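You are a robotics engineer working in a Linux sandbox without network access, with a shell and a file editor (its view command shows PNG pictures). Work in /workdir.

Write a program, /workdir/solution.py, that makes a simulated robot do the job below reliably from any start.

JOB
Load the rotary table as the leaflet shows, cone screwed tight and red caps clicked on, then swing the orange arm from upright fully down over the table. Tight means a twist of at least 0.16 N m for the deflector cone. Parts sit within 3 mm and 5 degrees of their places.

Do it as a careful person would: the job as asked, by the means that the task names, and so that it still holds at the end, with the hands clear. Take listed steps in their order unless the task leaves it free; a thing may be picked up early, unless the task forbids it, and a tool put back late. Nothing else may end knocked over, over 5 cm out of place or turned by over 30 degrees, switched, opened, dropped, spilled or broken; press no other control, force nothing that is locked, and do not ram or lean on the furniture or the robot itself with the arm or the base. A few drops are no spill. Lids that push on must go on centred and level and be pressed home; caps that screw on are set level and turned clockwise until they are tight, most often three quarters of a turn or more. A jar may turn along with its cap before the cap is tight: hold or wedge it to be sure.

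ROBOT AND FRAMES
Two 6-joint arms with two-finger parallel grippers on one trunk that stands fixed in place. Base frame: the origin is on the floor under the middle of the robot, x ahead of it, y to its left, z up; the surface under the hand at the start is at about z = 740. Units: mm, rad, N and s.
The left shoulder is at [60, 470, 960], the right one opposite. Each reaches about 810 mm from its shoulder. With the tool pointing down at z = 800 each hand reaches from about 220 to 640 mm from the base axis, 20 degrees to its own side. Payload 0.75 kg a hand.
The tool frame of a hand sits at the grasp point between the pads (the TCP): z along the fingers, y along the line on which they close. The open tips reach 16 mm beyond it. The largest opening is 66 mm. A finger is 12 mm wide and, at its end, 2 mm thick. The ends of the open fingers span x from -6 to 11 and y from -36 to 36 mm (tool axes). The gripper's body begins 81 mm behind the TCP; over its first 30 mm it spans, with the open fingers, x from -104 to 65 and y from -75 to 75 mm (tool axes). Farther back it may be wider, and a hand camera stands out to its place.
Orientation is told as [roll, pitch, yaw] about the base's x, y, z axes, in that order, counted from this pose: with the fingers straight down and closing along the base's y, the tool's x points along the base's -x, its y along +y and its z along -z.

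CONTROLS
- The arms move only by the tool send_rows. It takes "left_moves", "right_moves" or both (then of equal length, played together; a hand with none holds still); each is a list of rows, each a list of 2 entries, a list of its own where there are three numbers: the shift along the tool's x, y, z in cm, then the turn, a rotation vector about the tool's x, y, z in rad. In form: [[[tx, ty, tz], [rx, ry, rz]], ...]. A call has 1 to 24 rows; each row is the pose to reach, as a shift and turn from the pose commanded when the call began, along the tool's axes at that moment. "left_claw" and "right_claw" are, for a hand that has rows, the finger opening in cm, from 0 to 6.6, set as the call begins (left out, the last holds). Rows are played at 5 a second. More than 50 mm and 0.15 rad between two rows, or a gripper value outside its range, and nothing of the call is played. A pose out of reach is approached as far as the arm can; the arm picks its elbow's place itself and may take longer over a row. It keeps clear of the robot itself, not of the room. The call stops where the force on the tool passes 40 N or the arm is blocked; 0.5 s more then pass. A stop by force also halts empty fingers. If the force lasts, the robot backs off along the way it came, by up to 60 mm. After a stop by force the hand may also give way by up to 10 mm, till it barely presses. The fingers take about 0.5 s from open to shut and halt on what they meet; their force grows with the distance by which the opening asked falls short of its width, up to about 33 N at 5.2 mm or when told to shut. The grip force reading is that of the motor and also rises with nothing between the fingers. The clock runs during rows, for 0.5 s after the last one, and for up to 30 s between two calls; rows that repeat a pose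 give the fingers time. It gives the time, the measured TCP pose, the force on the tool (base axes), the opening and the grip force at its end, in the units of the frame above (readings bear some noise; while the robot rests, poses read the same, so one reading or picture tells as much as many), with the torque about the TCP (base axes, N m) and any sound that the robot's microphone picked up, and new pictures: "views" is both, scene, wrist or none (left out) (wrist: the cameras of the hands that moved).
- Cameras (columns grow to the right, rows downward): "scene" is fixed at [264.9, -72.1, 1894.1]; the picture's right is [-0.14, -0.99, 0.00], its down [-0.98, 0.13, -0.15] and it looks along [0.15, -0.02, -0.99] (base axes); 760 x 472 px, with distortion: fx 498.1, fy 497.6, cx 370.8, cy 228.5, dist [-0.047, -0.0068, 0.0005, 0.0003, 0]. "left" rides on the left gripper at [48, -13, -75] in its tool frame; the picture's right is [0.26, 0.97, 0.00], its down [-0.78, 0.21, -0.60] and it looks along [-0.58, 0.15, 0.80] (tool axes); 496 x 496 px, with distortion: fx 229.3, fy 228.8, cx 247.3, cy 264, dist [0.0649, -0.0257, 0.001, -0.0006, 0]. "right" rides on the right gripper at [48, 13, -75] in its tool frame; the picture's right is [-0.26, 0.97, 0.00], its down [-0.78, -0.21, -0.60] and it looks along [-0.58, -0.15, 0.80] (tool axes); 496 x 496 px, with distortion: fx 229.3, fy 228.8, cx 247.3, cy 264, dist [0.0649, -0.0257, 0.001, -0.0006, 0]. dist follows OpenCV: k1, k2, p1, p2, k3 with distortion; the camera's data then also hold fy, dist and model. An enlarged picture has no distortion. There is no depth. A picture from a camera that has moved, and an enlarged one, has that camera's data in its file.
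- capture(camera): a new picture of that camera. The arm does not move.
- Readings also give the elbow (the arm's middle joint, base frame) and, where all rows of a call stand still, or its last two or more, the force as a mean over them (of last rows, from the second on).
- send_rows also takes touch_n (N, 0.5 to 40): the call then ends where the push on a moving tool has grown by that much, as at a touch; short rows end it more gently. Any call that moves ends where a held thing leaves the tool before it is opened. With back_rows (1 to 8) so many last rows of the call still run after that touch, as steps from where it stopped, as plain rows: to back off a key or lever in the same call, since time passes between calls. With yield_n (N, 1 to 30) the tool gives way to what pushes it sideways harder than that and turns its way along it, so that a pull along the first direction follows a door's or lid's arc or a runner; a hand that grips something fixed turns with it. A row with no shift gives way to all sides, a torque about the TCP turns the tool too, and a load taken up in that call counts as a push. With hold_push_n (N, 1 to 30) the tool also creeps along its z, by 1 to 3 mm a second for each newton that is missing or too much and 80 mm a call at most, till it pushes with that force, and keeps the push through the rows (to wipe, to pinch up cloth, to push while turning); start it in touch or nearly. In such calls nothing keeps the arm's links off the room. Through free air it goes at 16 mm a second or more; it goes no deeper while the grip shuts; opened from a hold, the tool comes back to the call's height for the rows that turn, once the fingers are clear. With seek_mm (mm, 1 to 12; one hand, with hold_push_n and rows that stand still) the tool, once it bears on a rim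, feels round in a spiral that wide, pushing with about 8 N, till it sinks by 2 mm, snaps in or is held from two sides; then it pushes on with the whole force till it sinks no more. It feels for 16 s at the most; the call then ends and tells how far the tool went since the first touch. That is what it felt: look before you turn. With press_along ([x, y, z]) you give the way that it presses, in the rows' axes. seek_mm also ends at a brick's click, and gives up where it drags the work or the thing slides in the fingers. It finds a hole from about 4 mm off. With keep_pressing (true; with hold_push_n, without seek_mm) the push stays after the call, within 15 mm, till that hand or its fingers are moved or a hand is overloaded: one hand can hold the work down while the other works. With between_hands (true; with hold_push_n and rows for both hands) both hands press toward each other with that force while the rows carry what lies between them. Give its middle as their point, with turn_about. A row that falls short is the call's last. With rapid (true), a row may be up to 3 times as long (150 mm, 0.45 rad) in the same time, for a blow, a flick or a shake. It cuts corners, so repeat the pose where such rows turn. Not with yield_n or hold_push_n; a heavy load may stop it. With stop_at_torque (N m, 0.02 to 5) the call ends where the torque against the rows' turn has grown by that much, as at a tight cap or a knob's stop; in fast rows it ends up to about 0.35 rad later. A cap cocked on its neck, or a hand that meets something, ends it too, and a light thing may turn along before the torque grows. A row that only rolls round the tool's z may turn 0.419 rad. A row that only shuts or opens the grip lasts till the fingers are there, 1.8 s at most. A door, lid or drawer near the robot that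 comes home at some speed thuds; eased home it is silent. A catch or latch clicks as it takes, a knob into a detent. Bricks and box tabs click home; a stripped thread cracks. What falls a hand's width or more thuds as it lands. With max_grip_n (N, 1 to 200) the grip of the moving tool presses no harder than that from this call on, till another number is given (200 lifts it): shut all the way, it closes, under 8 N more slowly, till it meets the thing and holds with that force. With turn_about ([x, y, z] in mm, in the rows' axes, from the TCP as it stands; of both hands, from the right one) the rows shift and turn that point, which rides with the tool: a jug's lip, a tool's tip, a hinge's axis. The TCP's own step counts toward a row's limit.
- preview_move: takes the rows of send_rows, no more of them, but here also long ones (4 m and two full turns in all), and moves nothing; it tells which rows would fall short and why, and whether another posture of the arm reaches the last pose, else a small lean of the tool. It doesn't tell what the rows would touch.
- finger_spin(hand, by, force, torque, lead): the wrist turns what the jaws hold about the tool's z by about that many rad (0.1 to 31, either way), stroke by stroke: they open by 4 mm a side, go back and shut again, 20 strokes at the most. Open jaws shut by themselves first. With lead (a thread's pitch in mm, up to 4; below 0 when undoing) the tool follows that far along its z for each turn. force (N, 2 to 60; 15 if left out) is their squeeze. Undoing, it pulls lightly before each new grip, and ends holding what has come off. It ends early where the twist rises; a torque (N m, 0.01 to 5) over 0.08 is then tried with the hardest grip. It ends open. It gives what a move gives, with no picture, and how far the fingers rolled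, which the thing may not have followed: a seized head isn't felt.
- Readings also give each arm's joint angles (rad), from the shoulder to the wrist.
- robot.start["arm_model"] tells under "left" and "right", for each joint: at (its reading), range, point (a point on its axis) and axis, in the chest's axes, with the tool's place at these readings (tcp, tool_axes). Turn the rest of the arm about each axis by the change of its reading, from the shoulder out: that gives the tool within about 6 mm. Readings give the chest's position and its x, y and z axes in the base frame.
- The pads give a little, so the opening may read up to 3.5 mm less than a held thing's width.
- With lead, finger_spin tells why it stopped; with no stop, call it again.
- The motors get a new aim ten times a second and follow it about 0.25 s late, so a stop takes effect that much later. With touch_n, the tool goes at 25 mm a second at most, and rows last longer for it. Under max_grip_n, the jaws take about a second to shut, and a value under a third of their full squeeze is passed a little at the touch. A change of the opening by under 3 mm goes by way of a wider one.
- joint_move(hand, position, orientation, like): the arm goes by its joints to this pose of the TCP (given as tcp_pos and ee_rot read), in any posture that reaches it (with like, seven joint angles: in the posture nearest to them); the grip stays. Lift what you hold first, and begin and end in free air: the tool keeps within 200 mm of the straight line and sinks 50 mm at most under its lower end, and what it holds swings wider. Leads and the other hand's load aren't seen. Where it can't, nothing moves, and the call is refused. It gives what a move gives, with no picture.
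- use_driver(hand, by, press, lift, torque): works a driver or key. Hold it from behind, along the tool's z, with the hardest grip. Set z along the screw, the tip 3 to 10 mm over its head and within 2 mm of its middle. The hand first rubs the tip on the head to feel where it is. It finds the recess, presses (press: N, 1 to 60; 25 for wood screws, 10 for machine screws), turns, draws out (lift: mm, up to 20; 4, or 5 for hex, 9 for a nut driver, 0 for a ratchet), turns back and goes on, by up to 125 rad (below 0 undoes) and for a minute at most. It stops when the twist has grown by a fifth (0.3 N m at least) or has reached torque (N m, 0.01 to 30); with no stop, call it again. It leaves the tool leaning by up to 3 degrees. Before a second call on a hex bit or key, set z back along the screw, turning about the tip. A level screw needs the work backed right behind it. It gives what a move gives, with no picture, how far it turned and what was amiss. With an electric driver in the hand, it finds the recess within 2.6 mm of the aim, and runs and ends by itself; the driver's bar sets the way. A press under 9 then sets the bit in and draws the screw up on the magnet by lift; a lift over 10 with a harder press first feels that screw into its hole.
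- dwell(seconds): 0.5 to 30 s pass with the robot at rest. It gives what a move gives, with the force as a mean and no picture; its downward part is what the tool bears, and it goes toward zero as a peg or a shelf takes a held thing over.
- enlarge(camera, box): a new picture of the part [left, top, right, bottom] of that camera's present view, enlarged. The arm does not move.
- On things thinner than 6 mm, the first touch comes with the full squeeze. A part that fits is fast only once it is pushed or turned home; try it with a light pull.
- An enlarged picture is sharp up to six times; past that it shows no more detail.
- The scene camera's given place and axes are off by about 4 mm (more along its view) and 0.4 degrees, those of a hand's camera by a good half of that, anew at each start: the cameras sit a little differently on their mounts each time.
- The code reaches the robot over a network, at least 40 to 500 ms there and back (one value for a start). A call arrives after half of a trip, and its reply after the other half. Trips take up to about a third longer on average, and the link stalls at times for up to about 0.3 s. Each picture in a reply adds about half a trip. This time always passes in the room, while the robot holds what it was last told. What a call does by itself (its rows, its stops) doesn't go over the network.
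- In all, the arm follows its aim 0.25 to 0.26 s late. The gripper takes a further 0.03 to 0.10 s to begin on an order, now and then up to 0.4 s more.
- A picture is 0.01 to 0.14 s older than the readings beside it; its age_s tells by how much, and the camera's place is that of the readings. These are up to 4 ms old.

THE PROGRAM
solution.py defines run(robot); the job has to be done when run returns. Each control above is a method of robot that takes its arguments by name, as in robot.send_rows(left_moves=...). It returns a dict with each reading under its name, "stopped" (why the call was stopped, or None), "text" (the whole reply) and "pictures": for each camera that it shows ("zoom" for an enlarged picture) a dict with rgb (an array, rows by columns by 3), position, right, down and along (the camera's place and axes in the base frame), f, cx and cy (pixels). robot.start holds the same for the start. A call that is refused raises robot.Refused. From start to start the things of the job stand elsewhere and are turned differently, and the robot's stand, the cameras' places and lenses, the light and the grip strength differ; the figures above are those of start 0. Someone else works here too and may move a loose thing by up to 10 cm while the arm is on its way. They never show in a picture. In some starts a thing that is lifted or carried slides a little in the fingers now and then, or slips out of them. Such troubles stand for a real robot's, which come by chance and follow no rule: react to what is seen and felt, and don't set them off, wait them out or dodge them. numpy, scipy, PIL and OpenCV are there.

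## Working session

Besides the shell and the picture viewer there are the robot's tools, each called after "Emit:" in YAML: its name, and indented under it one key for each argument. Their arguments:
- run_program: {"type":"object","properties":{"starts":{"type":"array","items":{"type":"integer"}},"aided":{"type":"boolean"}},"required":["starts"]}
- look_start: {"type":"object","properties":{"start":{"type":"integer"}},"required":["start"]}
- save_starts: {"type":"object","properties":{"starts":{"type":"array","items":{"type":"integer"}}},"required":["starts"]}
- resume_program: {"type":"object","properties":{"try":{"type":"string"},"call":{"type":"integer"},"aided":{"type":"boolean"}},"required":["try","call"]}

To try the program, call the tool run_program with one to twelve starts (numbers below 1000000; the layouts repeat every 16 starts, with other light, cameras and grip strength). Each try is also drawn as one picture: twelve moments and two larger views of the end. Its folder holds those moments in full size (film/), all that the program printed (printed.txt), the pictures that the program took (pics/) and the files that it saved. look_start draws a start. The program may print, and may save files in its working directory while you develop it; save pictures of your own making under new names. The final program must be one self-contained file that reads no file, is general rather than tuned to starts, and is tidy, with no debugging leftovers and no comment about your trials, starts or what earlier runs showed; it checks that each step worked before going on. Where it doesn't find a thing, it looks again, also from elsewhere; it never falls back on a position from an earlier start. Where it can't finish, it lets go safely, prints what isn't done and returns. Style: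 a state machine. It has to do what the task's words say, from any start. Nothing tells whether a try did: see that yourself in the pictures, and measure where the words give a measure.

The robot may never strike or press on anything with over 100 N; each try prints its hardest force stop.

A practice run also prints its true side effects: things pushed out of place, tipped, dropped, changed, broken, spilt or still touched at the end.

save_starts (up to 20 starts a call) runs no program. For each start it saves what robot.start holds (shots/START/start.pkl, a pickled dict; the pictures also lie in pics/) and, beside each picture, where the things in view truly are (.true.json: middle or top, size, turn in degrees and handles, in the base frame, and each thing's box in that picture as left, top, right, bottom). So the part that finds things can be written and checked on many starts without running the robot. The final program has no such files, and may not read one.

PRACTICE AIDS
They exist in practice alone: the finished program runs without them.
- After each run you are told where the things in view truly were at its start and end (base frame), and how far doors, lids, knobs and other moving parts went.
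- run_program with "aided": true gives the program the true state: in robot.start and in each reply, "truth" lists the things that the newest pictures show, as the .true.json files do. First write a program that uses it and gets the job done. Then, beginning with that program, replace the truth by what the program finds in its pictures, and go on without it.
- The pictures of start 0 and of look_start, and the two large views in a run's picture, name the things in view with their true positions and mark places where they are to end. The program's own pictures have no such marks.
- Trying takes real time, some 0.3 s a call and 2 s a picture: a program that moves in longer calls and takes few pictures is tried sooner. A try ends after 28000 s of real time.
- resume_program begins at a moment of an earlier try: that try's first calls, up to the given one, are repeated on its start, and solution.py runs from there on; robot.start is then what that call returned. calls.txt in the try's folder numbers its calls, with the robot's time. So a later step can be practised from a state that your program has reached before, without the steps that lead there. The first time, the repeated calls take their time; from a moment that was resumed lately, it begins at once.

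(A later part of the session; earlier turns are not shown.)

```bash
cd /workdir; cat src/70_setup.py dev/exp.py dev/plan.py dev/lib.py dev/rec.py dev/build.py dev/t9.py solution.py
```

```text
# ---------------------------------------------------------------- getting to know the workplace


class Bench:
    """The scene camera's view of the bench, set right by the rotary table."""

    def __init__(self, link):
        self.link = link
        self.lens = None
        self.eye = None
        self.table = None

    def look(self, points, zoom=6.0):
        """An enlarged picture round the given world points."""
        pixels = np.clip(self.lens.pixels(apply(inverse(self.eye), points)), 0, self.lens.size)
        low, high = pixels.min(0), pixels.max(0)
        half = max(((high - low) / self.lens.size).max(), 1 / zoom) * self.lens.size / 2
        middle = np.clip((low + high) / 2, half, self.lens.size - half)
        view = self.link.picture("scene", np.r_[middle - half, middle + half])
        view.eye = self.eye
        return view

    def find_table(self):
        self.lens = self.link.picture("scene")
        self.eye = self.lens.eye
        rough = seek_rings(self.lens, self.eye, [480, -150, DISC_Z], 400, np.radians(np.arange(-24, 25, 4)), [1.0])
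        view = self.look(apply(rough, circle(125)))
        fit = fit_edges(view, lambda eye: RINGS, inverse(self.eye) @ rough, [20, 20, 12, 0.007, 0.007, 0.1],
                        (14, 9, 6, 4, 3, 2, 2))
        if fit.share < 0.35:
            raise Trouble("the rotary table was not found")
        seen = self.eye @ fit.placed
        ray = seen[:3, 3] - self.eye[:3, 3]
        centre = seen[:3, 3] + ray * (DISC_Z - seen[2, 3]) / ray[2]
        self.table = pose(about_z(np.arctan2(seen[1, 0], seen[0, 0])), centre)
        self.eye = self.table @ inverse(fit.placed)


def sight_table(arm, table, hulls, rough=False, view=None):
    """Looks at the rings from the hand and improves the arm's calibration. True if that worked."""
    view = view or arm.look(apply(table, circle(150 if rough else 125)))
    placed = inverse(view.eye) @ table
    scale = max(view.focal[0] / np.linalg.norm(placed[:3, 3]), 0.8)
    if rough:
        heading = np.arctan2(table[1, 0], table[0, 0])
        placed = inverse(view.eye) @ seek_rings(view, view.eye, table[:3, 3], 70, heading + np.radians([-8, -4, 0, 4, 8]),
                                                np.arange(0.76, 1.3, 0.06))
        placed = fit_edges(view, lambda eye: RINGS, placed, [20, 20, 20, 0.1, 0.1, 0.1],
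                           scale * np.array([10, 8, 6, 4])).placed
    hulls = view.fingers + [hull.moved(placed) for hull in hulls]
    fit = fit_edges(view, lambda eye: RINGS, placed, [10, 10, 10, 0.05, 0.05, 0.05],
                    (4 * scale, 2.5 * scale, 3, 2, 2), hulls)
    good = fit.share > 0.45 and fit.count > 110
    note("sight", arm.side, view, fit, table, good)
    if good:
        arm.learn(view.q, table, fit)
    return good


def viewpoints(arm, table, obstacles, margin):
    """Postures from which the hand's camera sees the rings well."""
    found = []
    centre = table[:3, 3]
    outward = np.arctan2(*(centre - SHOULDER[arm.side])[1::-1])
    for turn, lean, roll, (distance, slant) in product(
            np.radians([0, -30, 30, -60, 60, -95, 95, -130, 130]), (0.0, 0.3, 0.6), (0.0, -0.35, 0.35),
            ((200, 0.15), (215, 0.45), (250, 0.75), (330, 0.95))):
        axes = hand_axes(outward + turn, lean) @ rot([roll, 0, 0])
        eye = centre - distance * (about_z(outward + turn) @ [np.sin(slant), 0, -np.cos(slant)])
        tool = pose(axes, eye - axes @ arm.mount()[:3, 3])
        q = arm.joints(tool)
        if q is None or q[4] < 0.3 or joint_room(q) < 0.2:
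            continue
        points = apply(inverse(tool @ arm.mount()), apply(table, SOCKETS))
        fingers = [hull.moved(inverse(arm.mount())) for hull in finger_hulls(FULL_OPENING)]
        seen = arm.lens.inside(arm.lens.pixels(points), 20)
        seen &= ~np.any([hull.hides(np.zeros(3), points, 2) for hull in fingers], axis=0)
        if seen.sum() >= 5 and obstacles.clearance(arm.side, tool, FULL_OPENING) >= margin:
            found.append(q)
    return found


def calibrate(arm, table, obstacles, count):
    """Shows the rings to the hand's camera from the postures that tell the most."""
    def slopes(q):
        placed = inverse(arm.tool(q) @ arm.mount()) @ table
        columns = []
        for step in np.diag(CALIBRATION_SIGMA) * 0.01:
            c = arm.calibration + step
            error = inverse(table) @ arm.tool(q, c) @ arm.mount(c) @ placed
            columns.append(np.r_[error[:3, 3] / 0.4, rotvec(error[:3, :3]) / 0.002] * 100)
        return np.array(columns).T

    choices = [(q, slopes(q)) for q in viewpoints(arm, table, obstacles, 39.0)]
    known = np.eye(len(CALIBRATION_SIGMA))
    for _ in range(count + 5):
        if len(arm.sightings) >= count or not choices:
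            break
        rough = len(arm.sightings) < 3
        margin = 38.0 if len(arm.sightings) < 2 else 20.0

        def worth(choice):
            q, slope = choice
            gain = np.linalg.slogdet(known + slope.T @ slope)[1]
            return gain - 0.5 * np.abs(q - arm.q).max() + (0 if arm.sightings else 0.2 * arm.tool(q)[2, 3])

        choices.sort(key=worth)
        path = None
        while choices and path is None:
            q, slope = choices.pop()
            path = plan_route(arm, obstacles, q, FULL_OPENING, margin=margin)
        if path is None or arm.follow(path, 240.0, FULL_OPENING, rest=2):
            continue
        if sight_table(arm, table, SOCKET_HULLS + [HUB_HULL], rough):
            known = known + slope.T @ slope
    if len(arm.sightings) < 4:
        raise Trouble(f"the {arm.side} hand could not take its bearings")
import sys; sys.path.insert(0,'/workdir/dev')
from lib import *
import pickle,time,os
class X: pass
def draw(v,shape,placed,hulls=(),name=None):
    im=np.ascontiguousarray(v.rgb.astype(np.uint8)[:,:,::-1])
    e,px,n=in_picture(v,shape.outline(inverse(placed)[:3,3]),placed,hulls)
    for p in px: cv2.circle(im,(int(p[0]*16),int(p[1]*16)),10,(0,255,0),-1,cv2.LINE_AA,4)
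    if name: cv2.imwrite('o_%03d_%s.png'%(LOG[1].n,name),im)
    return im
def tilt(T): return np.degrees(T[:2,2])
def locate(a,shape,T,span=12,sigma=(4,4,1.5,.02,.02,.2),name='loc'):
    v=a.look(apply(T,shape.hull.corners)[:,None].repeat(4,1).reshape(-1,3)+np.tile(circle(span,0,4),(len(shape.hull.corners),1)),5)
    c=sorted([x for ph in shape.phases for x in slide(v,shape.outline,T@pose(about_z(ph)),span,0.8,v.fingers)],key=lambda x:-x[0])
    s=v.focal[0]/np.linalg.norm(T[:3,3]-v.eye[:3,3])
    f=fit_edges(v,shape.outline,inverse(v.eye)@c[0][1],sigma,(1.6*s,1.1*s,.7*s,4,3,2),v.fingers)
    draw(v,shape,f.placed,v.fingers,name); W=v.eye@f.placed
    log(name,shape.name,'score %.2f share %.2f'%(c[0][0],f.share),W[:3,3],'moved',W[:3,3]-T[:3,3],'tilt',tilt(W))
    return W,v
def best_spin(a,ob,T,g,rise=50,openings=None):
    best=None
    for sp in np.arange(24)*np.pi/12:
        tool=tool_for(T,g.held,sp); q=a.joints(tool); q2=a.joints(shifted(tool,rise*UP))
        if q is None or q2 is None or q[4]<.25: continue
        c=min(ob.clearance(a.side,shifted(tool,h*UP),g.opening) for h in (0,15,rise))
        cost=-min(c,10)+abs(q[3])*2+abs(q[5])*.5+ (100 if c<1 else 0)
        if best is None or cost<best[0]: best=cost,sp,c
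    return best
def go(W,a,tool,opening,load=None,skip=()):
    p=plan_route(a,W.room.without(*skip),a.joints(tool),opening,load)
    s=a.follow(p,200,opening if load is None else None,rest=1)
    if s: log('STOP',s)
def upright(T): return pose(turn_between(T[:3,2],UP)@T[:3,:3],T[:3,3])
def pick(W,a,name,g,rise=50):
    shape,T=W.parts[name]; ob=W.room.without(name); cost,sp,c=best_spin(a,ob,T,g,rise); log('pick',name,'spin',sp,'clear',c)
    tool=tool_for(T,g.held,sp); go(W,a,shifted(tool,rise*UP),g.opening)
    T2,v=locate(a,shape,T); T=pose(T[:3,:3],T2[:3,3]); tool=tool_for(T,g.held,sp)
    a.follow(a.line_to(shifted(tool,rise*.8*UP))+a.line_to(tool,shifted(tool,rise*.8*UP)),70,trim=True,rest=1)
    log('at',a.tool()[:3,3]-tool[:3,3],a.settle(tool,PINCH,1.2,2))
    a.set_jaws(0,3); log('grip',a.width,a.read('grip_force'),'tool moved',a.tool()[:3,3]-tool[:3,3]); held=inverse(a.tool())@T2
    a.move(shifted(a.tool(),rise*UP),80,rest=1); del W.room.clouds[name]
    return inhand(a,shape,held)
def inhand(a,shape,held):
    T,v=locate(a,shape,a.tool()@held,5,(3,3,3,.1,.1,.2),'hand'); h=inverse(v.tool)@T
    d=inverse(held)@h; log('  held',h[:3,3],'change',h[:3,3]-held[:3,3],np.degrees(h[:3,2]-held[:3,2]),'w',a.width,'F',a.read('force'))
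    return h
def canon(held):
    z=held[:3,2]; y=unit(np.array([0,1.,0])-z*z[1]); return pose(np.c_[np.cross(y,z),y,z],held[:3,3])
def insert(W,a,g,held,T,entry,force,rise=None,speed=30):
    shape=g.shape; g2=X(); g2.held=canon(held); g2.opening=g.opening; rise=rise or entry+22
    cost,sp,c=best_spin(a,W.room.without(),T,g2,rise); log('place spin',sp,'clear',c)
    tool=tool_for(T,g2.held,sp); go(W,a,shifted(tool,rise*UP),g.width,shape.hull.moved(held))
    held=inhand(a,shape,held); h=canon(held); tool=tool_for(T,h,sp); foot=h[:3,3]
    def state(s):
        P=a.tool()@h; log('  ',s,P[:3,3]-T[:3,3],'tilt',tilt(P),'F',a.read('force'),'w',a.width,'lag',(a.command[:3,3]-a.read_pose()[:3,3]),a.link.readings['text'][:0])
    top=shifted(tool,(entry+3)*UP); a.move(top,40,trim=True,rest=1); state('above'); a.settle(top,foot); state('settled')
    s=a.follow(a.line_to(tool,top,step=4),speed,trim=True,rest=1); state('down %s'%s)
    for f in force:
        s=a.follow([a.joints(tool)],speed,push=(-f*UP,T[:3,3]),rest=1); state('push %s %s'%(f,s)); log(a.link.readings['text'][-200:])
    return held
def release(W,a,g,name,T,rise=50):
    a.follow([a.q],30,rest=0); a.set_jaws(g.opening,3); a.move(shifted(a.tool(),rise*UP),70,rest=1)
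    T2,v=locate(a,g.shape,T,8,(3,3,3,.05,.05,.2),'left'); W.parts[name]=g.shape,upright(T2); W.room.clouds[name]=apply(T2,g.shape.cloud)
def setup(robot,parts):
    W=X(); W.link=Link(robot); W.arms={s:Arm(W.link,s) for s in ('left','right')}
    for a in W.arms.values(): a.jump(PARK[a.side])
    b=Bench(W.link); b.find_table(); W.table=b.table; log('table',b.table[:3,3])
    room=W.room=Room(); room.clouds['table']=apply(b.table,table_cloud()); room.clouds['lever']=apply(b.table,lever_cloud())
    room.clouds['all']=box_cloud((260,760),(-860,320),(800,800),30.)
    calibrate(W.arms['right'],b.table,room.without(),6); del room.clouds['all']
    W.parts={k:(s,pose(None,[x,y,740])) for k,(s,x,y) in parts.items()}
    for k,(s,T) in W.parts.items(): room.clouds[k]=apply(T,s.cloud)
    return W
def save(W):
    pickle.dump(dict(table=W.table,clouds=W.room.clouds,parts={k:(s.name,T) for k,(s,T) in W.parts.items()},arms={s:(a.calibration,a.command,a.heading,a.opening) for s,a in W.arms.items()}),open('state_%d.pkl'%LOG[1].n,'wb')); log('saved')
def load(robot,path,startdir='/workdir/shots/0/start.pkl'):
    d=pickle.load(open(path,'rb')); W=X(); W.link=Link(robot); W.link.readings['pictures']=pickle.load(open(startdir,'rb'))['pictures']; W.arms={s:Arm(W.link,s) for s in ('left','right')}
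    for s,a in W.arms.items(): a.calibration,a.command,a.heading,a.opening=d['arms'][s]
    S={s.name:s for s in (ARBOR,CAP,CONE,SMALL_GEAR,LARGE_GEAR)}
    W.table=d['table']; W.room=Room(); W.room.clouds=d['clouds']; W.parts={k:(S[n],T) for k,(n,T) in d['parts'].items()}
    return W
from det import *
S={s.name:s for s in NEEDED}
class FL: pass
def mkworld(s):
    table,eye=pickle.load(open(glob.glob(f'/workdir/runs/01[23]_start{s}')[0]+'/bench.pkl','rb')); w=fixtures(s,table,None,None)
    w.parts=[Part(S[n],T,sc) for n,T,sc in pickle.load(open(f'/workdir/dev/cache/parts{s}.pkl','rb'))]
    if s==14: w.parts.append(Part(SMALL_GEAR,table@pose(None,[205,-25,-48]),.5))
    w.mark_border(); link=FL(); link.readings=pickle.load(open('/workdir/shots/0/start.pkl','rb'))
    arms=[Arm(link,x) for x in ('right','left')]; arms[0].sightings=[1]
    return w,arms
def desc(g): return 'l%.2f'%np.arctan2(*(-g.held[[0,2],2]*[1,1])) 
if __name__=='__main__':
  for s in map(int,sys.argv[1:]):
    w,arms=mkworld(s); P=Planner(w,arms); out=[]; t0=time.time(); worst=0; at={a.side:PARK[a.side] for a in arms}
    for n in range(40):
        if not w.open_slots(): break
        t=time.time(); m=P.next_move(); worst=max(worst,time.time()-t)
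        if m is None: out.append('STUCK %s'%[(p.shape.name,p.middle-w.table[:3,3]) for p in w.loose() if p.shape in [x.shape for x in w.open_slots()]]); break
        a=m.arm; a.sightings=[1]; direct=m.slot in w.open_slots(); fl=''
        for b in arms:
            if b is not a and at[b.side] is not PARK[b.side]:
                if plan_route(b,w.obstacles(floor=760),PARK[b.side],40,start=at[b.side]) is None: fl+='!park'
                at[b.side]=PARK[b.side]
        if plan_route(a,w.obstacles(floor=760),m.pick.hover,m.pick.opening,start=at[a.side]) is None: fl+='!to'
        pl=best_reach(a,w.around(m.part,m.slot.placed),m.slot.placed,m.grip.held,m.grip.width,rise_over(m.slot))
        if plan_route(a,w.obstacles(m.part,floor=760),pl.hover,m.grip.width,m.part.shape.hull.moved(m.grip.held),start=m.pick.hover) is None: fl+='!carry'
        at[a.side]=pl.hover
        out.append('%s%s%s:%.1f%s%s'%(a.side[0].upper() if a.side=='left' else '',m.part.shape.name[:2],'' if direct else '~%s'%(m.slot.placed[:2,3]-w.table[:2,3]).round(),m.cost,desc(m.grip) if m.cost>4 else '',fl))
        m.part.placed=m.slot.placed; m.part.slot=m.slot if direct else None
    print(s,w.table[:2,3].round(),'t %.0f worst %.1f'%(time.time()-t0,worst),' '.join(out),flush=True)
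"""Dev: loads all source parts into one namespace."""
import glob, sys
sys.path.insert(0,'/workdir/dev')
for _f in sorted(glob.glob('/workdir/src/*.py')):
    exec(compile(open(_f).read(), _f, 'exec'))
import rec
np.set_printoptions(precision=2,suppress=True,linewidth=170)
def rpose(r,side): return pose(Rotation.from_euler('xyz',r[side+'_ee_rot']).as_matrix()@DOWN, r[side+'_tcp_pos'])
def rq(r,side): return np.delete(r[side+'_joint angles'],2)*JOINT_SIGN[side]
import pickle as _pk, time as _tm
LOG=[None,None]
def log(*a):
    if LOG[0] is None: LOG[0]=open('log.txt','a')
    print('[%s]'%(LOG[1].n if LOG[1] is not None else '-'),*a,file=LOG[0],flush=True)
def note(kind,*a):
    if kind=='sight':
        side,view,fit,table,good=a; E=inverse(table)@view.eye@fit.placed
        log('sight',side,'share %.2f n %d'%(fit.share,fit.count),good,'err',E[:3,3],np.degrees(rotvec(E[:3,:3])))
    else: log(kind,*a)
def zoom_at(arm,P,r): return arm.look(np.array(P)+np.vstack([np.eye(3),-np.eye(3)])*r,6)
"""Dev only: wraps the robot, records every call and reply."""
import pickle, time, os
class Rec:
    def __init__(s, robot):
        s.r = robot; s.start = robot.start; s.Refused = robot.Refused; s.n = 0
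        s.f = open('rec.pkl', 'wb'); s.t0 = time.time()
        s._dump('start', {}, robot.start)
    def _dump(s, name, kw, rep):
        d = {k: v for k, v in rep.items() if k != 'pictures'}
        d['pictures'] = {c: {k: v for k, v in p.items() if k != 'rgb'} for c, p in rep.get('pictures', {}).items()}
        files = sorted(os.listdir('pics')) if d['pictures'] else []
        for c in d['pictures']:
            m = [f for f in files if f.endswith('_%s.png' % c)]
            d['pictures'][c]['file'] = max(m, key=lambda f: int(f.split('_')[0])) if m else None
        pickle.dump((s.n, name, kw, d, time.time() - s.t0), s.f); s.f.flush()
    def __getattr__(s, name):
        fn = getattr(s.r, name)
        def call(**kw):
            rep = fn(**kw); s.n += 1
            s._dump(name, kw, rep)
            return rep
        return call
def load(d):
    out = []
    with open(os.path.join(d, 'rec.pkl'), 'rb') as f:
        while True:
            try: out.append(pickle.load(f))
            except Exception: break
    return out
def pic(d, e, cam=None):
    import cv2
    ps = e[3]['pictures']; p = dict(ps[cam] if cam else list(ps.values())[0])
    p['rgb'] = cv2.imread(os.path.join(d, 'pics', p['file']))[:, :, ::-1].copy()
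    return p
"""python3 dev/build.py [dev|final]: writes solution.py from the source parts."""
import sys,glob,re,ast
mode=sys.argv[1]
src='\n\n'.join(open(f).read().strip('\n')+'\n' for f in sorted(glob.glob('/workdir/src/*.py')))
if mode=='final':
    tree=ast.parse(src); lines=src.split('\n'); drop=set()
    for n in ast.walk(tree):
        if isinstance(n,ast.Expr) and isinstance(n.value,ast.Call) and getattr(n.value.func,'id','')=='note': drop|=set(range(n.lineno-1,n.end_lineno))
    src='\n'.join(l for i,l in enumerate(lines) if i not in drop); ast.parse(src); assert 'note(' not in src
else:
    src+='\n\nimport sys; sys.path.insert(0,"/workdir/dev")\nexec(open("/workdir/dev/hooks.py").read())\n'
    if len(sys.argv)>2: src+=open(sys.argv[2]).read()
open('/workdir/solution.py','w').write(src); print(len(src.split('\n')),'lines')
import sys; sys.path.insert(0,'/workdir/dev')
from exp import *
d='runs/010_start0'; R={e[0]:e for e in rec.load(d)}; S=pickle.load(open('runs/009_start0/state_146.pkl','rb')); cal=S['arms']['right'][0]; table=S['table']
def hv(n):
    v=View(rec.pic(d,R[n])); q=solve_joints('right',v.eye@inverse(nominal_mount('right')),rq(R[n-1][3],'right'))
    v.eye=shifted(forward('right',q+cal[:6]),cal[6:9])@pose(rot(cal[12:]),cal[9:12])@nominal_mount('right'); return v
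H=Turned('h',[[(11,157),(11,195),(9,197)]],[(11,157,1),(11,195,1),(9,197,1)],sense=1)
N=Turned('n',[[(9.5,12),(9.5,28)],[(6.5,28),(6.5,44)]],[(9.5,28,1),(6.5,44,1)])
NP=pose(about_y(-np.pi/2),[0,0,140])
def outline(eye):
    bar=[line([x,y,25],[x,y,154],3,weight=.5) for x in (-11.5,11.5) for y in (-11.5,11.5) if (eye[0]*x>130)!=(eye[1]*y>130)]
    return Edges.join([H.outline(eye),N.outline(apply(inverse(NP),eye)).moved(NP)]+bar)
class L: pass
L.outline=staticmethod(outline); LOG[1]=X(); LOG[1].n=0
ims=[]
sv=View(rec.pic(d,R[64])); f=fit_edges(sv,lambda e:RINGS,inverse(sv.eye)@table,[20,20,12,.007,.007,.1],(14,9,6,4,3,2,2)); sv.eye=table@inverse(f.placed)
for n,phi in ((43,0),(45,0),(58,88),(61,88),(64,88)):
    v=hv(n) if n<64 else sv; T=table@pose(about_y(-np.radians(phi)),HINGE)
    f=fit_edges(v,outline,inverse(v.eye)@T,[.7,.7,.7,.003,.1,.003],(10,7,5,4,3,2,2)); E=inverse(table)@v.eye@f.placed
    print(n,f.share,E[:3,3],np.degrees(np.arctan2(-E[0,2],E[2,2]))); im=draw(v,L,f.placed)
    c=v.pixels(apply(f.placed,[0,0,150])).astype(int); im=cv2.getRectSubPix(im,(240,240),(float(c[0]),float(c[1]))); ims.append(cv2.resize(im,(400,400),interpolation=cv2.INTER_CUBIC))
cv2.imwrite('view/a.png',np.hstack(ims))
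import sys; sys.path.insert(0,'/workdir/dev')
from lib import *
def run(robot):
    robot=rec.Rec(robot); LOG[1]=robot
    link=Link(robot); arms={s:Arm(link,s) for s in ('left','right')}
    for a in arms.values(): a.jump(PARK[a.side])
    b=Bench(link); b.find_table(); pickle.dump((b.table,b.eye),open('bench.pkl','wb'))
    for x,y in product((-130,50,230),(-360,0,360)):
        b.look(apply(b.table,box((x-115,x+115),(y-205,y+205),(-48,0)).corners))
import pickle
```

```bash
cd /workdir; cat dev/det.py; ls dev/cache; ls runs/009_start0 runs/011_start0 runs/012_start0; ls runs/009_start0/* | head -50
```

```text
import sys; sys.path.insert(0,'/workdir/dev')
from lib import *
import pickle,time,json,glob,os
VERB=bool(os.environ.get("V"))
def note(*a): 
    if VERB: print('  ',*a)
import lib; lib.note=note
def loadscene(s):
    d=glob.glob(f'/workdir/runs/01[23]_start{s}')[0]; R=rec.load(d); table,eye=pickle.load(open(d+'/bench.pkl','rb'))
    V=[View(rec.pic(d,e)) for e in R[3:]]
    for v in V: v.eye=eye
    return table,V[0],V[2:]
def drawall(v,world,parts=None):
    im=np.ascontiguousarray(v.rgb.astype(np.uint8)[:,:,::-1])
    for sh,T,c in [(p.shape,p.placed,(0,255,0)) for p in (world.parts if parts is None else parts)]+[(f,T,(0,255,255)) for f,T in world.fixtures]:
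        P=inverse(v.eye)@T; e,px,n=in_picture(v,sh.outline(inverse(P)[:3,3]),P)
        for p in px[::2]: cv2.circle(im,(int(p[0]*16),int(p[1]*16)),6,c,-1,cv2.LINE_AA,4)
    return im
def best_tile(tiles,P): return min(tiles,key=lambda v:np.abs((v.pixels(apply(inverse(v.eye),P))-v.size/2)/v.size).max())
def fixtures(s,table,full,tiles):
    w=World(table); fn=f'/workdir/dev/cache/fix{s}.pkl'
    if os.path.exists(fn):
        for f,T in zip(FIXTURES,pickle.load(open(fn,'rb'))): w.add_fixture(f,T)
        return w
    for f in FIXTURES:
        T=find_fixture(full,f,w)
        if not f.bulk: T=refine_fixture(best_tile(tiles,T[:3,3]),f,T)
        w.add_fixture(f,T)
    pickle.dump([T for f,T in w.fixtures],open(fn,'wb')); return w
def truth(s): return [(t['name'].replace('mask ',''),np.array(t['centre']),t['tilt']) for t in json.load(open(f'/workdir/shots/{s}/pics/000_scene.true.json'))['things']]
def compare(s,w):
    tr=truth(s); P=w.parts; off=np.zeros(3)
    for _ in range(2):
        d=[min([p.middle-c for p in P if p.shape.name==n]+[np.ones(3)*99],key=lambda d:np.linalg.norm(d-off)) for n,c,t in tr]; off=np.median(d,0)
    out=[];used=set()
    for n,c,t in tr:
        p=min([p for p in P if p.shape.name==n],key=lambda p:np.linalg.norm(p.middle-c-off),default=None)
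        if p is None or np.linalg.norm(p.middle-c-off)>9 or abs(np.degrees(p.tilt)-t)>20: out.append(f'MISS {n} {c-w.table[:3,3]} {t}')
        else: used.add(id(p))
    for p in P:
        if id(p) not in used and p.shape not in (CAP,CONE): out.append(f'FALSE {p.shape.name} {p.middle-w.table[:3,3]} {np.degrees(p.tilt):.0f} {p.score:.2f}')
    return off,out
if __name__=='__main__':
  for s in map(int,sys.argv[1:]):
    table,full,tiles=loadscene(s); w=fixtures(s,table,full,tiles); t=time.time()
    finds=find_parts(w,[(v,apply(table,[x,y,-48]),(90,180)) for v,(x,y) in zip(tiles,product((-130,50,230),(-360,0,360)))]); off,out=compare(s,w)
    rest=[p for p in finds if not any(overlap(p.view,p,o) for o in w.parts)]
    print('start',s,'t %.0f'%(time.time()-t),'off',off,'missing',[m.name for m in w.missing()],'low',[(p.shape.name,round(float(p.score),2)) for p in sorted(w.parts,key=lambda p:p.score)[:3]],'rest',[(p.shape.name,round(float(p.score),2)) for p in sorted(rest,key=lambda p:-p.score)[:3]],flush=True)
    for o in out: print('    ',o)
    ims=[cv2.resize(drawall(v,w),(760,472)) for v in tiles]; cv2.imwrite(f'/workdir/view/f{s}.png',np.vstack([np.hstack(ims[i:i+3][::-1]) for i in (6,3,0)]))
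    pickle.dump([(p.shape.name,p.placed,p.score) for p in w.parts],open(f'/workdir/dev/cache/parts{s}.pkl','wb'))
cand0.pkl
cand1.pkl
cand10.pkl
cand11.pkl
cand12.pkl
cand13.pkl
cand14.pkl
cand15.pkl
cand2.pkl
cand3.pkl
cand4.pkl
cand5.pkl
cand6.pkl
cand7.pkl
cand8.pkl
cand9.pkl
fix0.pkl
fix1.pkl
fix10.pkl
fix11.pkl
fix12.pkl
fix13.pkl
fix14.pkl
fix15.pkl
fix2.pkl
fix3.pkl
fix4.pkl
fix5.pkl
fix6.pkl
fix7.pkl
fix8.pkl
fix9.pkl
parts0.pkl
parts1.pkl
parts10.pkl
parts11.pkl
parts12.pkl
parts13.pkl
parts14.pkl
parts15.pkl
parts2.pkl
parts3.pkl
parts4.pkl
parts5.pkl
parts6.pkl
parts7.pkl
parts8.pkl
parts9.pkl
rows.pkl
runs/009_start0:
calls.txt
film
film.png
log.txt
o_018_loc.png
o_022_hand.png
o_024_hand.png
o_036_left.png
o_038_loc.png
o_042_hand.png
o_044_hand.png
o_056_left.png
o_058_loc.png
o_064_hand.png
o_067_hand.png
o_076_left.png
o_079_loc.png
o_084_hand.png
o_087_hand.png
o_094_left.png
o_096_loc.png
o_100_hand.png
o_102_hand.png
o_112_left.png
o_114_loc.png
o_120_hand.png
o_123_hand.png
o_131_left.png
o_134_loc.png
o_138_hand.png
o_140_hand.png
o_152_left.png
pics
printed.txt
rec.pkl
solution.py
state_112.pkl
state_131.pkl
state_146.pkl
state_152.pkl
state_16.pkl
state_36.pkl
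state_56.pkl
state_76.pkl
state_94.pkl

runs/011_start0:
calls.txt
film
film.png
log.txt
o_075_left.png
o_078_loc.png
o_080_loc.png
pics
printed.txt
rec.pkl
solution.py

runs/012_start0:
bench.pkl
calls.txt
film
film.png
pics
printed.txt
rec.pkl
solution.py
runs/009_start0/calls.txt
runs/009_start0/film.png
runs/009_start0/log.txt
runs/009_start0/o_018_loc.png
runs/009_start0/o_022_hand.png
runs/009_start0/o_024_hand.png
runs/009_start0/o_036_left.png
runs/009_start0/o_038_loc.png
runs/009_start0/o_042_hand.png
runs/009_start0/o_044_hand.png
runs/009_start0/o_056_left.png
runs/009_start0/o_058_loc.png
runs/009_start0/o_064_hand.png
runs/009_start0/o_067_hand.png
runs/009_start0/o_076_left.png
runs/009_start0/o_079_loc.png
runs/009_start0/o_084_hand.png
runs/009_start0/o_087_hand.png
runs/009_start0/o_094_left.png
runs/009_start0/o_096_loc.png
runs/009_start0/o_100_hand.png
runs/009_start0/o_102_hand.png
runs/009_start0/o_112_left.png
runs/009_start0/o_114_loc.png
runs/009_start0/o_120_hand.png
runs/009_start0/o_123_hand.png
runs/009_start0/o_131_left.png
runs/009_start0/o_134_loc.png
runs/009_start0/o_138_hand.png
runs/009_start0/o_140_hand.png
runs/009_start0/o_152_left.png
runs/009_start0/printed.txt
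runs/009_start0/rec.pkl
runs/009_start0/solution.py
runs/009_start0/state_112.pkl
runs/009_start0/state_131.pkl
runs/009_start0/state_146.pkl
runs/009_start0/state_152.pkl
runs/009_start0/state_16.pkl
runs/009_start0/state_36.pkl
runs/009_start0/state_56.pkl
runs/009_start0/state_76.pkl
runs/009_start0/state_94.pkl

runs/009_start0/film:
00_0s.png
01_16s.png
02_38s.png
03_56s.png
04_73s.png
```

View /workdir/runs/009_start0/film.png

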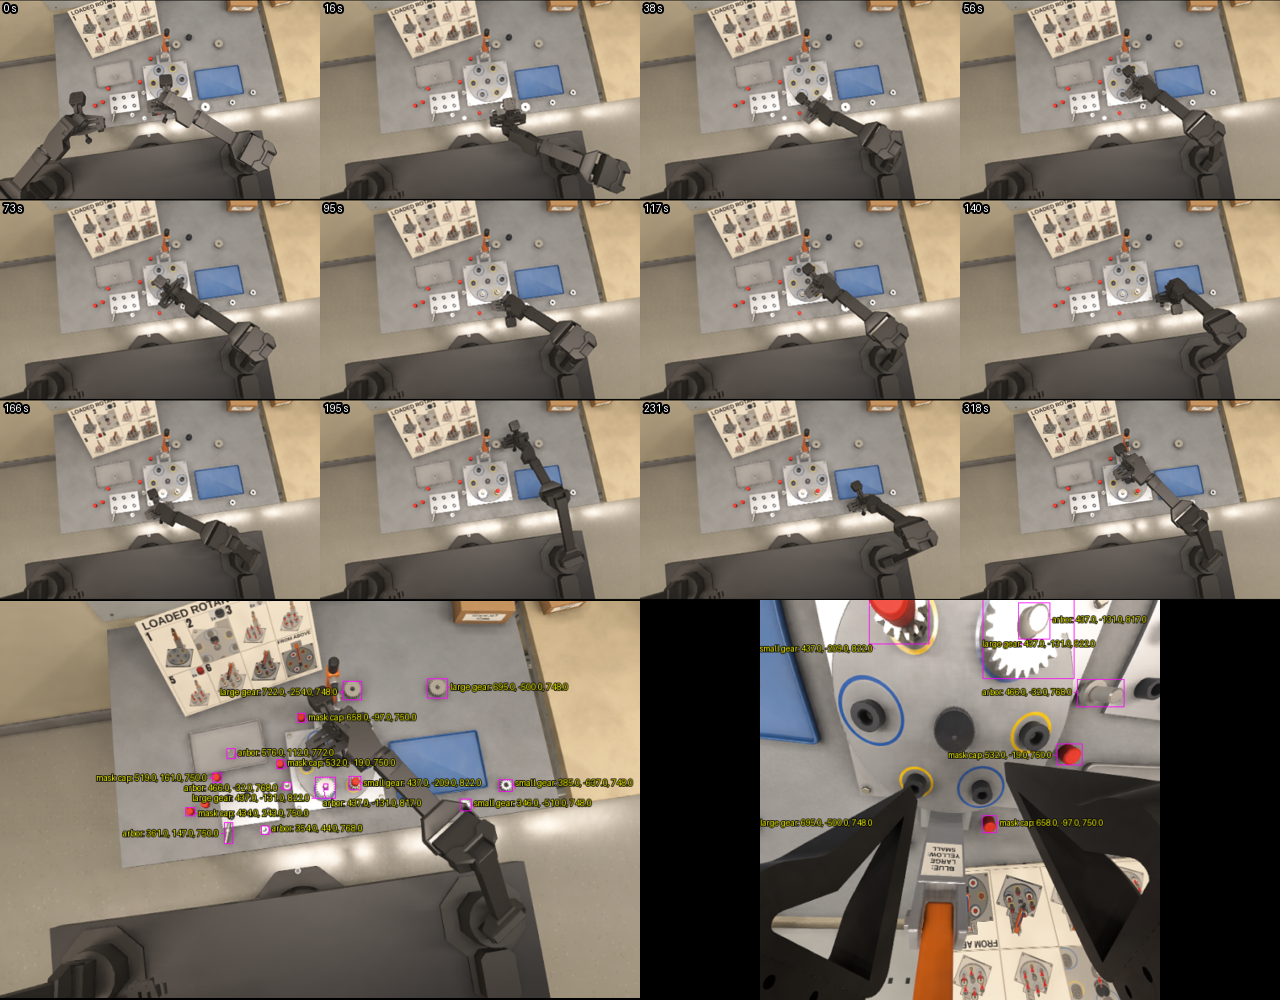

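```bash
cd /workdir; cat runs/009_start0/log.txt | cut -c1-220 | head -90; sed -n 1,60p runs/009_start0/solution.py | cut -c1-200
```

```text
[4] table [ 506.16 -167.86  788.  ]
[6] sight right share 0.87 n 300 True err [ -0.72  -7.11 -14.52] [-2.16 -3.87  2.56]
[8] sight right share 0.93 n 321 True err [-6.77  2.71 -0.51] [0.05 0.42 0.4 ]
[10] sight right share 0.96 n 367 True err [-0.28 -1.09 -0.02] [-0.13 -0.02 -0.1 ]
[12] sight right share 0.91 n 371 True err [-0.66 -0.34 -0.17] [-0.02  0.17 -0.03]
[14] sight right share 0.97 n 374 True err [-0.26  0.18  0.05] [0.01 0.04 0.07]
[16] sight right share 0.97 n 314 True err [-0.21 -0.54  0.05] [-0.03  0.08  0.03]
[16] saved
[16] pick a1 spin 0.7853981633974483 clear 25.600170554139577
[18] loc arbor score 0.53 share 0.72 [ 339.49 -179.2   739.36] moved [ 0.49 -0.2  -0.64] tilt [ 0.12 -0.08]
[19] at [-1.04 -0.17 -0.31] [-1.03 -0.21 -0.3 ]
[20] grip 10.8 33.1 tool moved [-0.61 -0.24 -0.65]
[22] hand arbor score 0.34 share 0.57 [ 338.88 -179.75  789.17] moved [0.54 0.12 0.24] tilt [-0.44  0.88]
[22]   held [ 1.76  0.13 51.22] change [-0.2   0.01 -0.13] [-0.01  0.88 -0.  ] w 10.8 F [0.6, 0.0, -4.3]
[22] place spin 0.5235987755982988 clear 18.151477897598852
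[24] hand arbor score 0.48 share 0.73 [ 437.9  -206.61  827.87] moved [ 0.2  0.2 -0.1] tilt [0.18 0.08]
[24]   held [ 1.76  0.17 51.36] change [-0.    0.04  0.14] [-0.09 -0.09 -0.  ] w 10.8 F [-3.0, -2.1, -0.4]
[25]    above [ 0.89 -0.78 19.07] tilt [-0.19 -0.06] F [1.3, 0.0, 1.9] w 10.8 lag [ 2.07 -0.04  3.44] 
[30]    settled [-0.48  0.69 20.42] tilt [-0.01 -0.21] F [-0.7, -0.5, -2.8] w 10.8 lag [ 4.75  3.49 14.69] 
[31]    down None [ 0.12 -0.29  0.54] tilt [0.08 0.31] F [1.3, 0.6, 1.9] w 10.8 lag [1.96 0.07 2.58] 
[32]    push 5 None [-0.41  0.07 -0.13] tilt [ 0.15 -0.15] F [2.5, 1.0, -2.1] w 10.8 lag [1.23 0.85 9.8 ] 
[32] lbow: [221.7, -352.0, 1195.1]
right joints allow a turn about the tool's z of: [2.967, -2.967]
chest position: [-0.0, 0.1, 960.0]
chest axes: [[1.0, 0.0, -0.0001], [0.0, 1.0, 0.0], [0.0001, 0.0, 1.0]]
[36] left arbor score 0.63 share 0.72 [ 438.49 -207.39  788.79] moved [-0.27 -0.27 -0.21] tilt [0.06 0.03]
[36] saved
[36] pick a2 spin 1.0471975511965976 clear 40.0
[38] loc arbor score 0.51 share 0.67 [328.03 -16.32 739.66] moved [ 1.03 -0.32 -0.34] tilt [ 0.1  -0.12]
[39] at [-0.02 -0.34  0.52] [-0.01 -0.32  0.53]
[40] grip 11.0 32.8 tool moved [-0.15 -0.41  0.04]
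[42] hand arbor score 0.31 share 0.66 [326.34 -16.45 787.77] moved [0.14 0.32 0.01] tilt [0.13 0.05]
[42]   held [19.43  0.16 48.06] change [-0.11  0.22 -0.17] [ 0.02  0.25 -0.01] w 11.0 F [0.2, 0.5, -4.5]
[42] place spin 0.7853981633974483 clear 13.954634310525535
[44] hand arbor score 0.31 share 0.60 [ 439.51 -131.77  826.26] moved [ 0.08  0.05 -0.14] tilt [0.13 0.22]
[44]   held [19.44  0.15 48.1 ] change [ 0.01 -0.01  0.03] [-0.03 -0.01  0.01] w 11.0 F [4.7, 3.8, -3.3]
[45]    above [-2.24  1.75 19.57] tilt [ 0.08 -0.08] F [-0.7, 0.4, 0.9] w 11.0 lag [1.12 2.78 4.72] 
[50]    settled [ 0.64 -1.   21.05] tilt [0.03 0.18] F [-1.2, -0.8, -2.4] w 11.0 lag [ 5.75  4.78 18.03] 
[51]    down None [1.3  1.01 2.18] tilt [-0.23 -0.29] F [1.8, 0.8, 1.8] w 11.0 lag [-0.64  1.79  1.39] 
[52]    push 5 None [-0.72 -0.6  -0.71] tilt [0.08 0.13] F [4.7, 4.1, 8.4] w 11.0 lag [-4.55 -2.82 -5.46] 
[52] lbow: [190.5, -346.2, 1208.7]
right joints allow a turn about the tool's z of: [3.142, -2.793]
chest position: [-0.0, 0.2, 960.0]
chest axes: [[1.0, 0.0, 0.0], [0.0, 1.0, -0.0001], [0.0, 0.0001, 1.0]]
[56] left arbor score 0.49 share 0.66 [ 438.3  -129.48  788.59] moved [-0.16 -0.36 -0.41] tilt [0.09 0.03]
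[56] saved
[56] pick S spin 3.141592653589793 clear 12.52914363630637
[58] loc small gear score 0.57 share 0.72 [ 364.84 -234.43  739.7 ] moved [ 0.84 -1.43 -0.3 ] tilt [-0.03  0.13]
[61] at [-0.7  -0.99 -0.95] [-0.6  -0.67 -0.36]
[62] grip 30.7 32.5 tool moved [-0.8  -0.87 -0.45]
[64] hand small gear score 0.30 share 0.74 [ 364.35 -235.45  788.7 ] moved [ 0.35 -1.12  0.1 ] tilt [0.48 0.35]
[64]   held [ 3.46  0.4  20.38] change [ 0.15  1.27 -0.17] [ 0.15 -0.07  0.  ] w 30.7 F [0.0, -0.1, -4.2]
[64] place spin 0.5235987755982988 clear 11.299112181586679
[67] hand small gear score 0.30 share 0.65 [ 439.56 -207.6   868.33] moved [ 0.19  0.16 -0.14] tilt [0.05 0.18]
[67]   held [ 3.47  0.39 20.43] change [ 0.01 -0.01  0.06] [-0.    0.02 -0.  ] w 30.7 F [0.8, -0.1, 1.3]
[68]    above [-1.54 -0.59 33.98] tilt [ 0.21 -0.08] F [0.0, -0.6, 0.2] w 30.7 lag [1.46 2.42 3.31] 
[70]    settled [ 0.19  0.11 33.89] tilt [-0.11 -0.02] F [2.3, 1.2, -0.3] w 30.7 lag [1.47 2.43 9.08] 
[71]    down None [-0.57  0.4   0.02] tilt [0.25 0.  ] F [0.0, 0.8, 1.3] w 30.7 lag [1.6  1.04 3.05] 
[72]    push 5 None [-0.08  0.59 -0.14] tilt [ 0.03 -0.06] F [3.6, 2.6, 2.8] w 30.7 lag [ 1.68 -0.23  9.89] 
[72] lbow: [221.7, -350.2, 1193.5]
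right joints allow a turn about the tool's z of: [2.967, -2.967]
chest position: [-0.1, 0.1, 960.0]
chest axes: [[1.0, 0.0, 0.0001], [0.0, 1.0, 0.0], [-0.0001, 0.0, 1.0]]
[76] left small gear score 0.34 share 0.49 [ 438.74 -206.68  814.31] moved [-0.02  0.43  0.31] tilt [ 0.07 -0.08]
[76] saved
[76] pick L spin 3.141592653589793 clear 11.916983880546013
[79] loc large gear score 0.44 share 0.60 [ 344.57 -356.43  739.89] moved [ 0.57 -1.43 -0.11] tilt [-0.03  0.21]
[81] at [-0.88 -1.09  0.07] [ 0.39  0.85 -0.25]
[82] grip 50.9 33.4 tool moved [ 1.48  1.07 -0.39]
[84] hand large gear score 0.40 share 0.65 [ 344.63 -356.03  788.58] moved [ 0.7   0.96 -0.03] tilt [0.29 0.33]
[84]   held [ 4.61  0.44 20.46] change [ 0.24 -0.76 -0.07] [ 0.03 -0.01 -0.01] w 50.9 F [0.1, -0.2, -5.5]
[84] place spin 0.7853981633974483 clear 11.704372128438479
[87] hand large gear score 0.45 share 0.64 [ 434.53 -134.07  861.59] moved [ 0.09  0.02 -0.07] tilt [0.7  0.69]
[87]   held [ 4.69  0.47 20.37] change [ 0.08  0.02 -0.09] [-0.04 -0.01  0.02] w 50.9 F [-2.1, -1.7, -1.2]
[88]    above [-0.06  0.67 35.68] tilt [ 0.02 -0.02] F [-1.3, -1.1, 0.0] w 50.9 lag [2.31 4.39 6.19] 
[88]    settled [-0.06  0.67 35.68] tilt [ 0.02 -0.02] F [-1.3, -1.1, 0.0] w 50.9 lag [2.31 4.39 6.19] 
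[89]    down None [ 0.56  0.07 -0.29] tilt [0.16 0.27] F [-1.3, -2.2, 4.1] w 50.9 lag [1.47 3.08 5.31] 
[90]    push 5 None [-1.   -0.62 -0.26] tilt [0.25 0.18] F [4.0, 4.0, 0.4] w 50.9 lag [-0.15 -0.04  8.9 ] 
[90] lbow: [194.9, -339.4, 1202.9]
right joints allow a turn about the tool's z of: [3.142, -2.967]
chest position: [-0.0, 0.1, 960.0]
chest axes: [[1.0, 0.0, 0.0], [0.0, 1.0, -0.0001], [0.0, 0.0001, 1.0]]
[94] left large gear score 0.42 share 0.58 [ 437.73 -129.9   813.84] moved [-0.73 -0.78 -0.16] tilt [ 0.   -0.02]
[94] saved
[94] pick c1 spin 0.2617993877991494 clear 10.12755151106252
[96] loc cap score 0.85 share 0.69 [ 345.06 -101.32  740.37] moved [1.06 0.68 0.37] tilt [-0.04 -0.07]
[97] at [-0.12  0.27  1.27] [-0.18  0.29  1.28]
[98] grip 19.6 33.0 tool moved [-0.23  0.11  0.79]
[100] hand cap score 0.60 share 0.70 [ 345.67 -100.33  790.7 ] moved [-0.16  0.86  0.37] tilt [ 0.56 -0.78]
[100]   held [ 2.41  0.44 23.39] change [ 0.25  0.73 -0.42] [-0.42 -0.66 -0.  ] w 19.6 F [0.0, 1.2, -2.5]
import sys; sys.path.insert(0,'/workdir/dev')
from exp import *
def run(robot):
    robot=rec.Rec(robot); LOG[1]=robot
    W=setup(robot,dict(cone=(CONE,762,-334),a1=(ARBOR,339,-179),a2=(ARBOR,327,-16),a3=(ARBOR,466,-30),a4=(ARBOR,354,46),L=(LARGE_GEAR,344,-355),S=(SMALL_GEAR,364,-233),c1=(CAP,344,-102),S2=(SMALL_GEAR
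    a=W.arms['right']; save(W); at=lambda k,z: W.table@pose(None,SOCKETS[k]+z*UP)
    for name,k,lean in (('a1',3,0.),('a2',2,.45)):
        g=Grip(ARBOR,40,lean); h=pick(W,a,name,g); insert(W,a,g,h,at(k,1),17,[5]); release(W,a,g,name,at(k,1)); save(W)
    for name,k,lean,sh in (('S',3,0.,SMALL_GEAR),('L',2,.4,LARGE_GEAR)):
        g=Grip(sh,9,lean); h=pick(W,a,name,g); insert(W,a,g,h,at(k,26),32,[5]); release(W,a,g,name,at(k,26)); save(W)
    g=Grip(CAP,11,0.); h=pick(W,a,'c1',g); insert(W,a,g,h,at(3,43),15,[5,10,20]); release(W,a,g,'c1',at(3,43)); save(W)
    g=Grip(CONE,10,.7); h=pick(W,a,'cone',g,35); T=pose(None,[345,-420,740]); insert(W,a,g,h,T,2,[2],35); release(W,a,g,'cone',T); save(W)
    g=Grip(CONE,9,0.,np.array([0,0,12.])); h=pick(W,a,'cone',g); T=W.table@pose(None,[0,0,14]); insert(W,a,g,h,T,8,[4]); save(W)
    for i in range(3):
        z=a.tool()[2,3]; r=W.link.call('finger_spin',hand='right',by=6.3,force=15,torque=0.25,lead=1.25); log(r['text'],'dz',a.tool()[2,3]-z,a.q)
        if r['stopped'] or 'twist' in r['text']: break
    a.command=a.read_pose(); release(W,a,g,'cone',W.table@pose(None,[0,0,12])); save(W)
```

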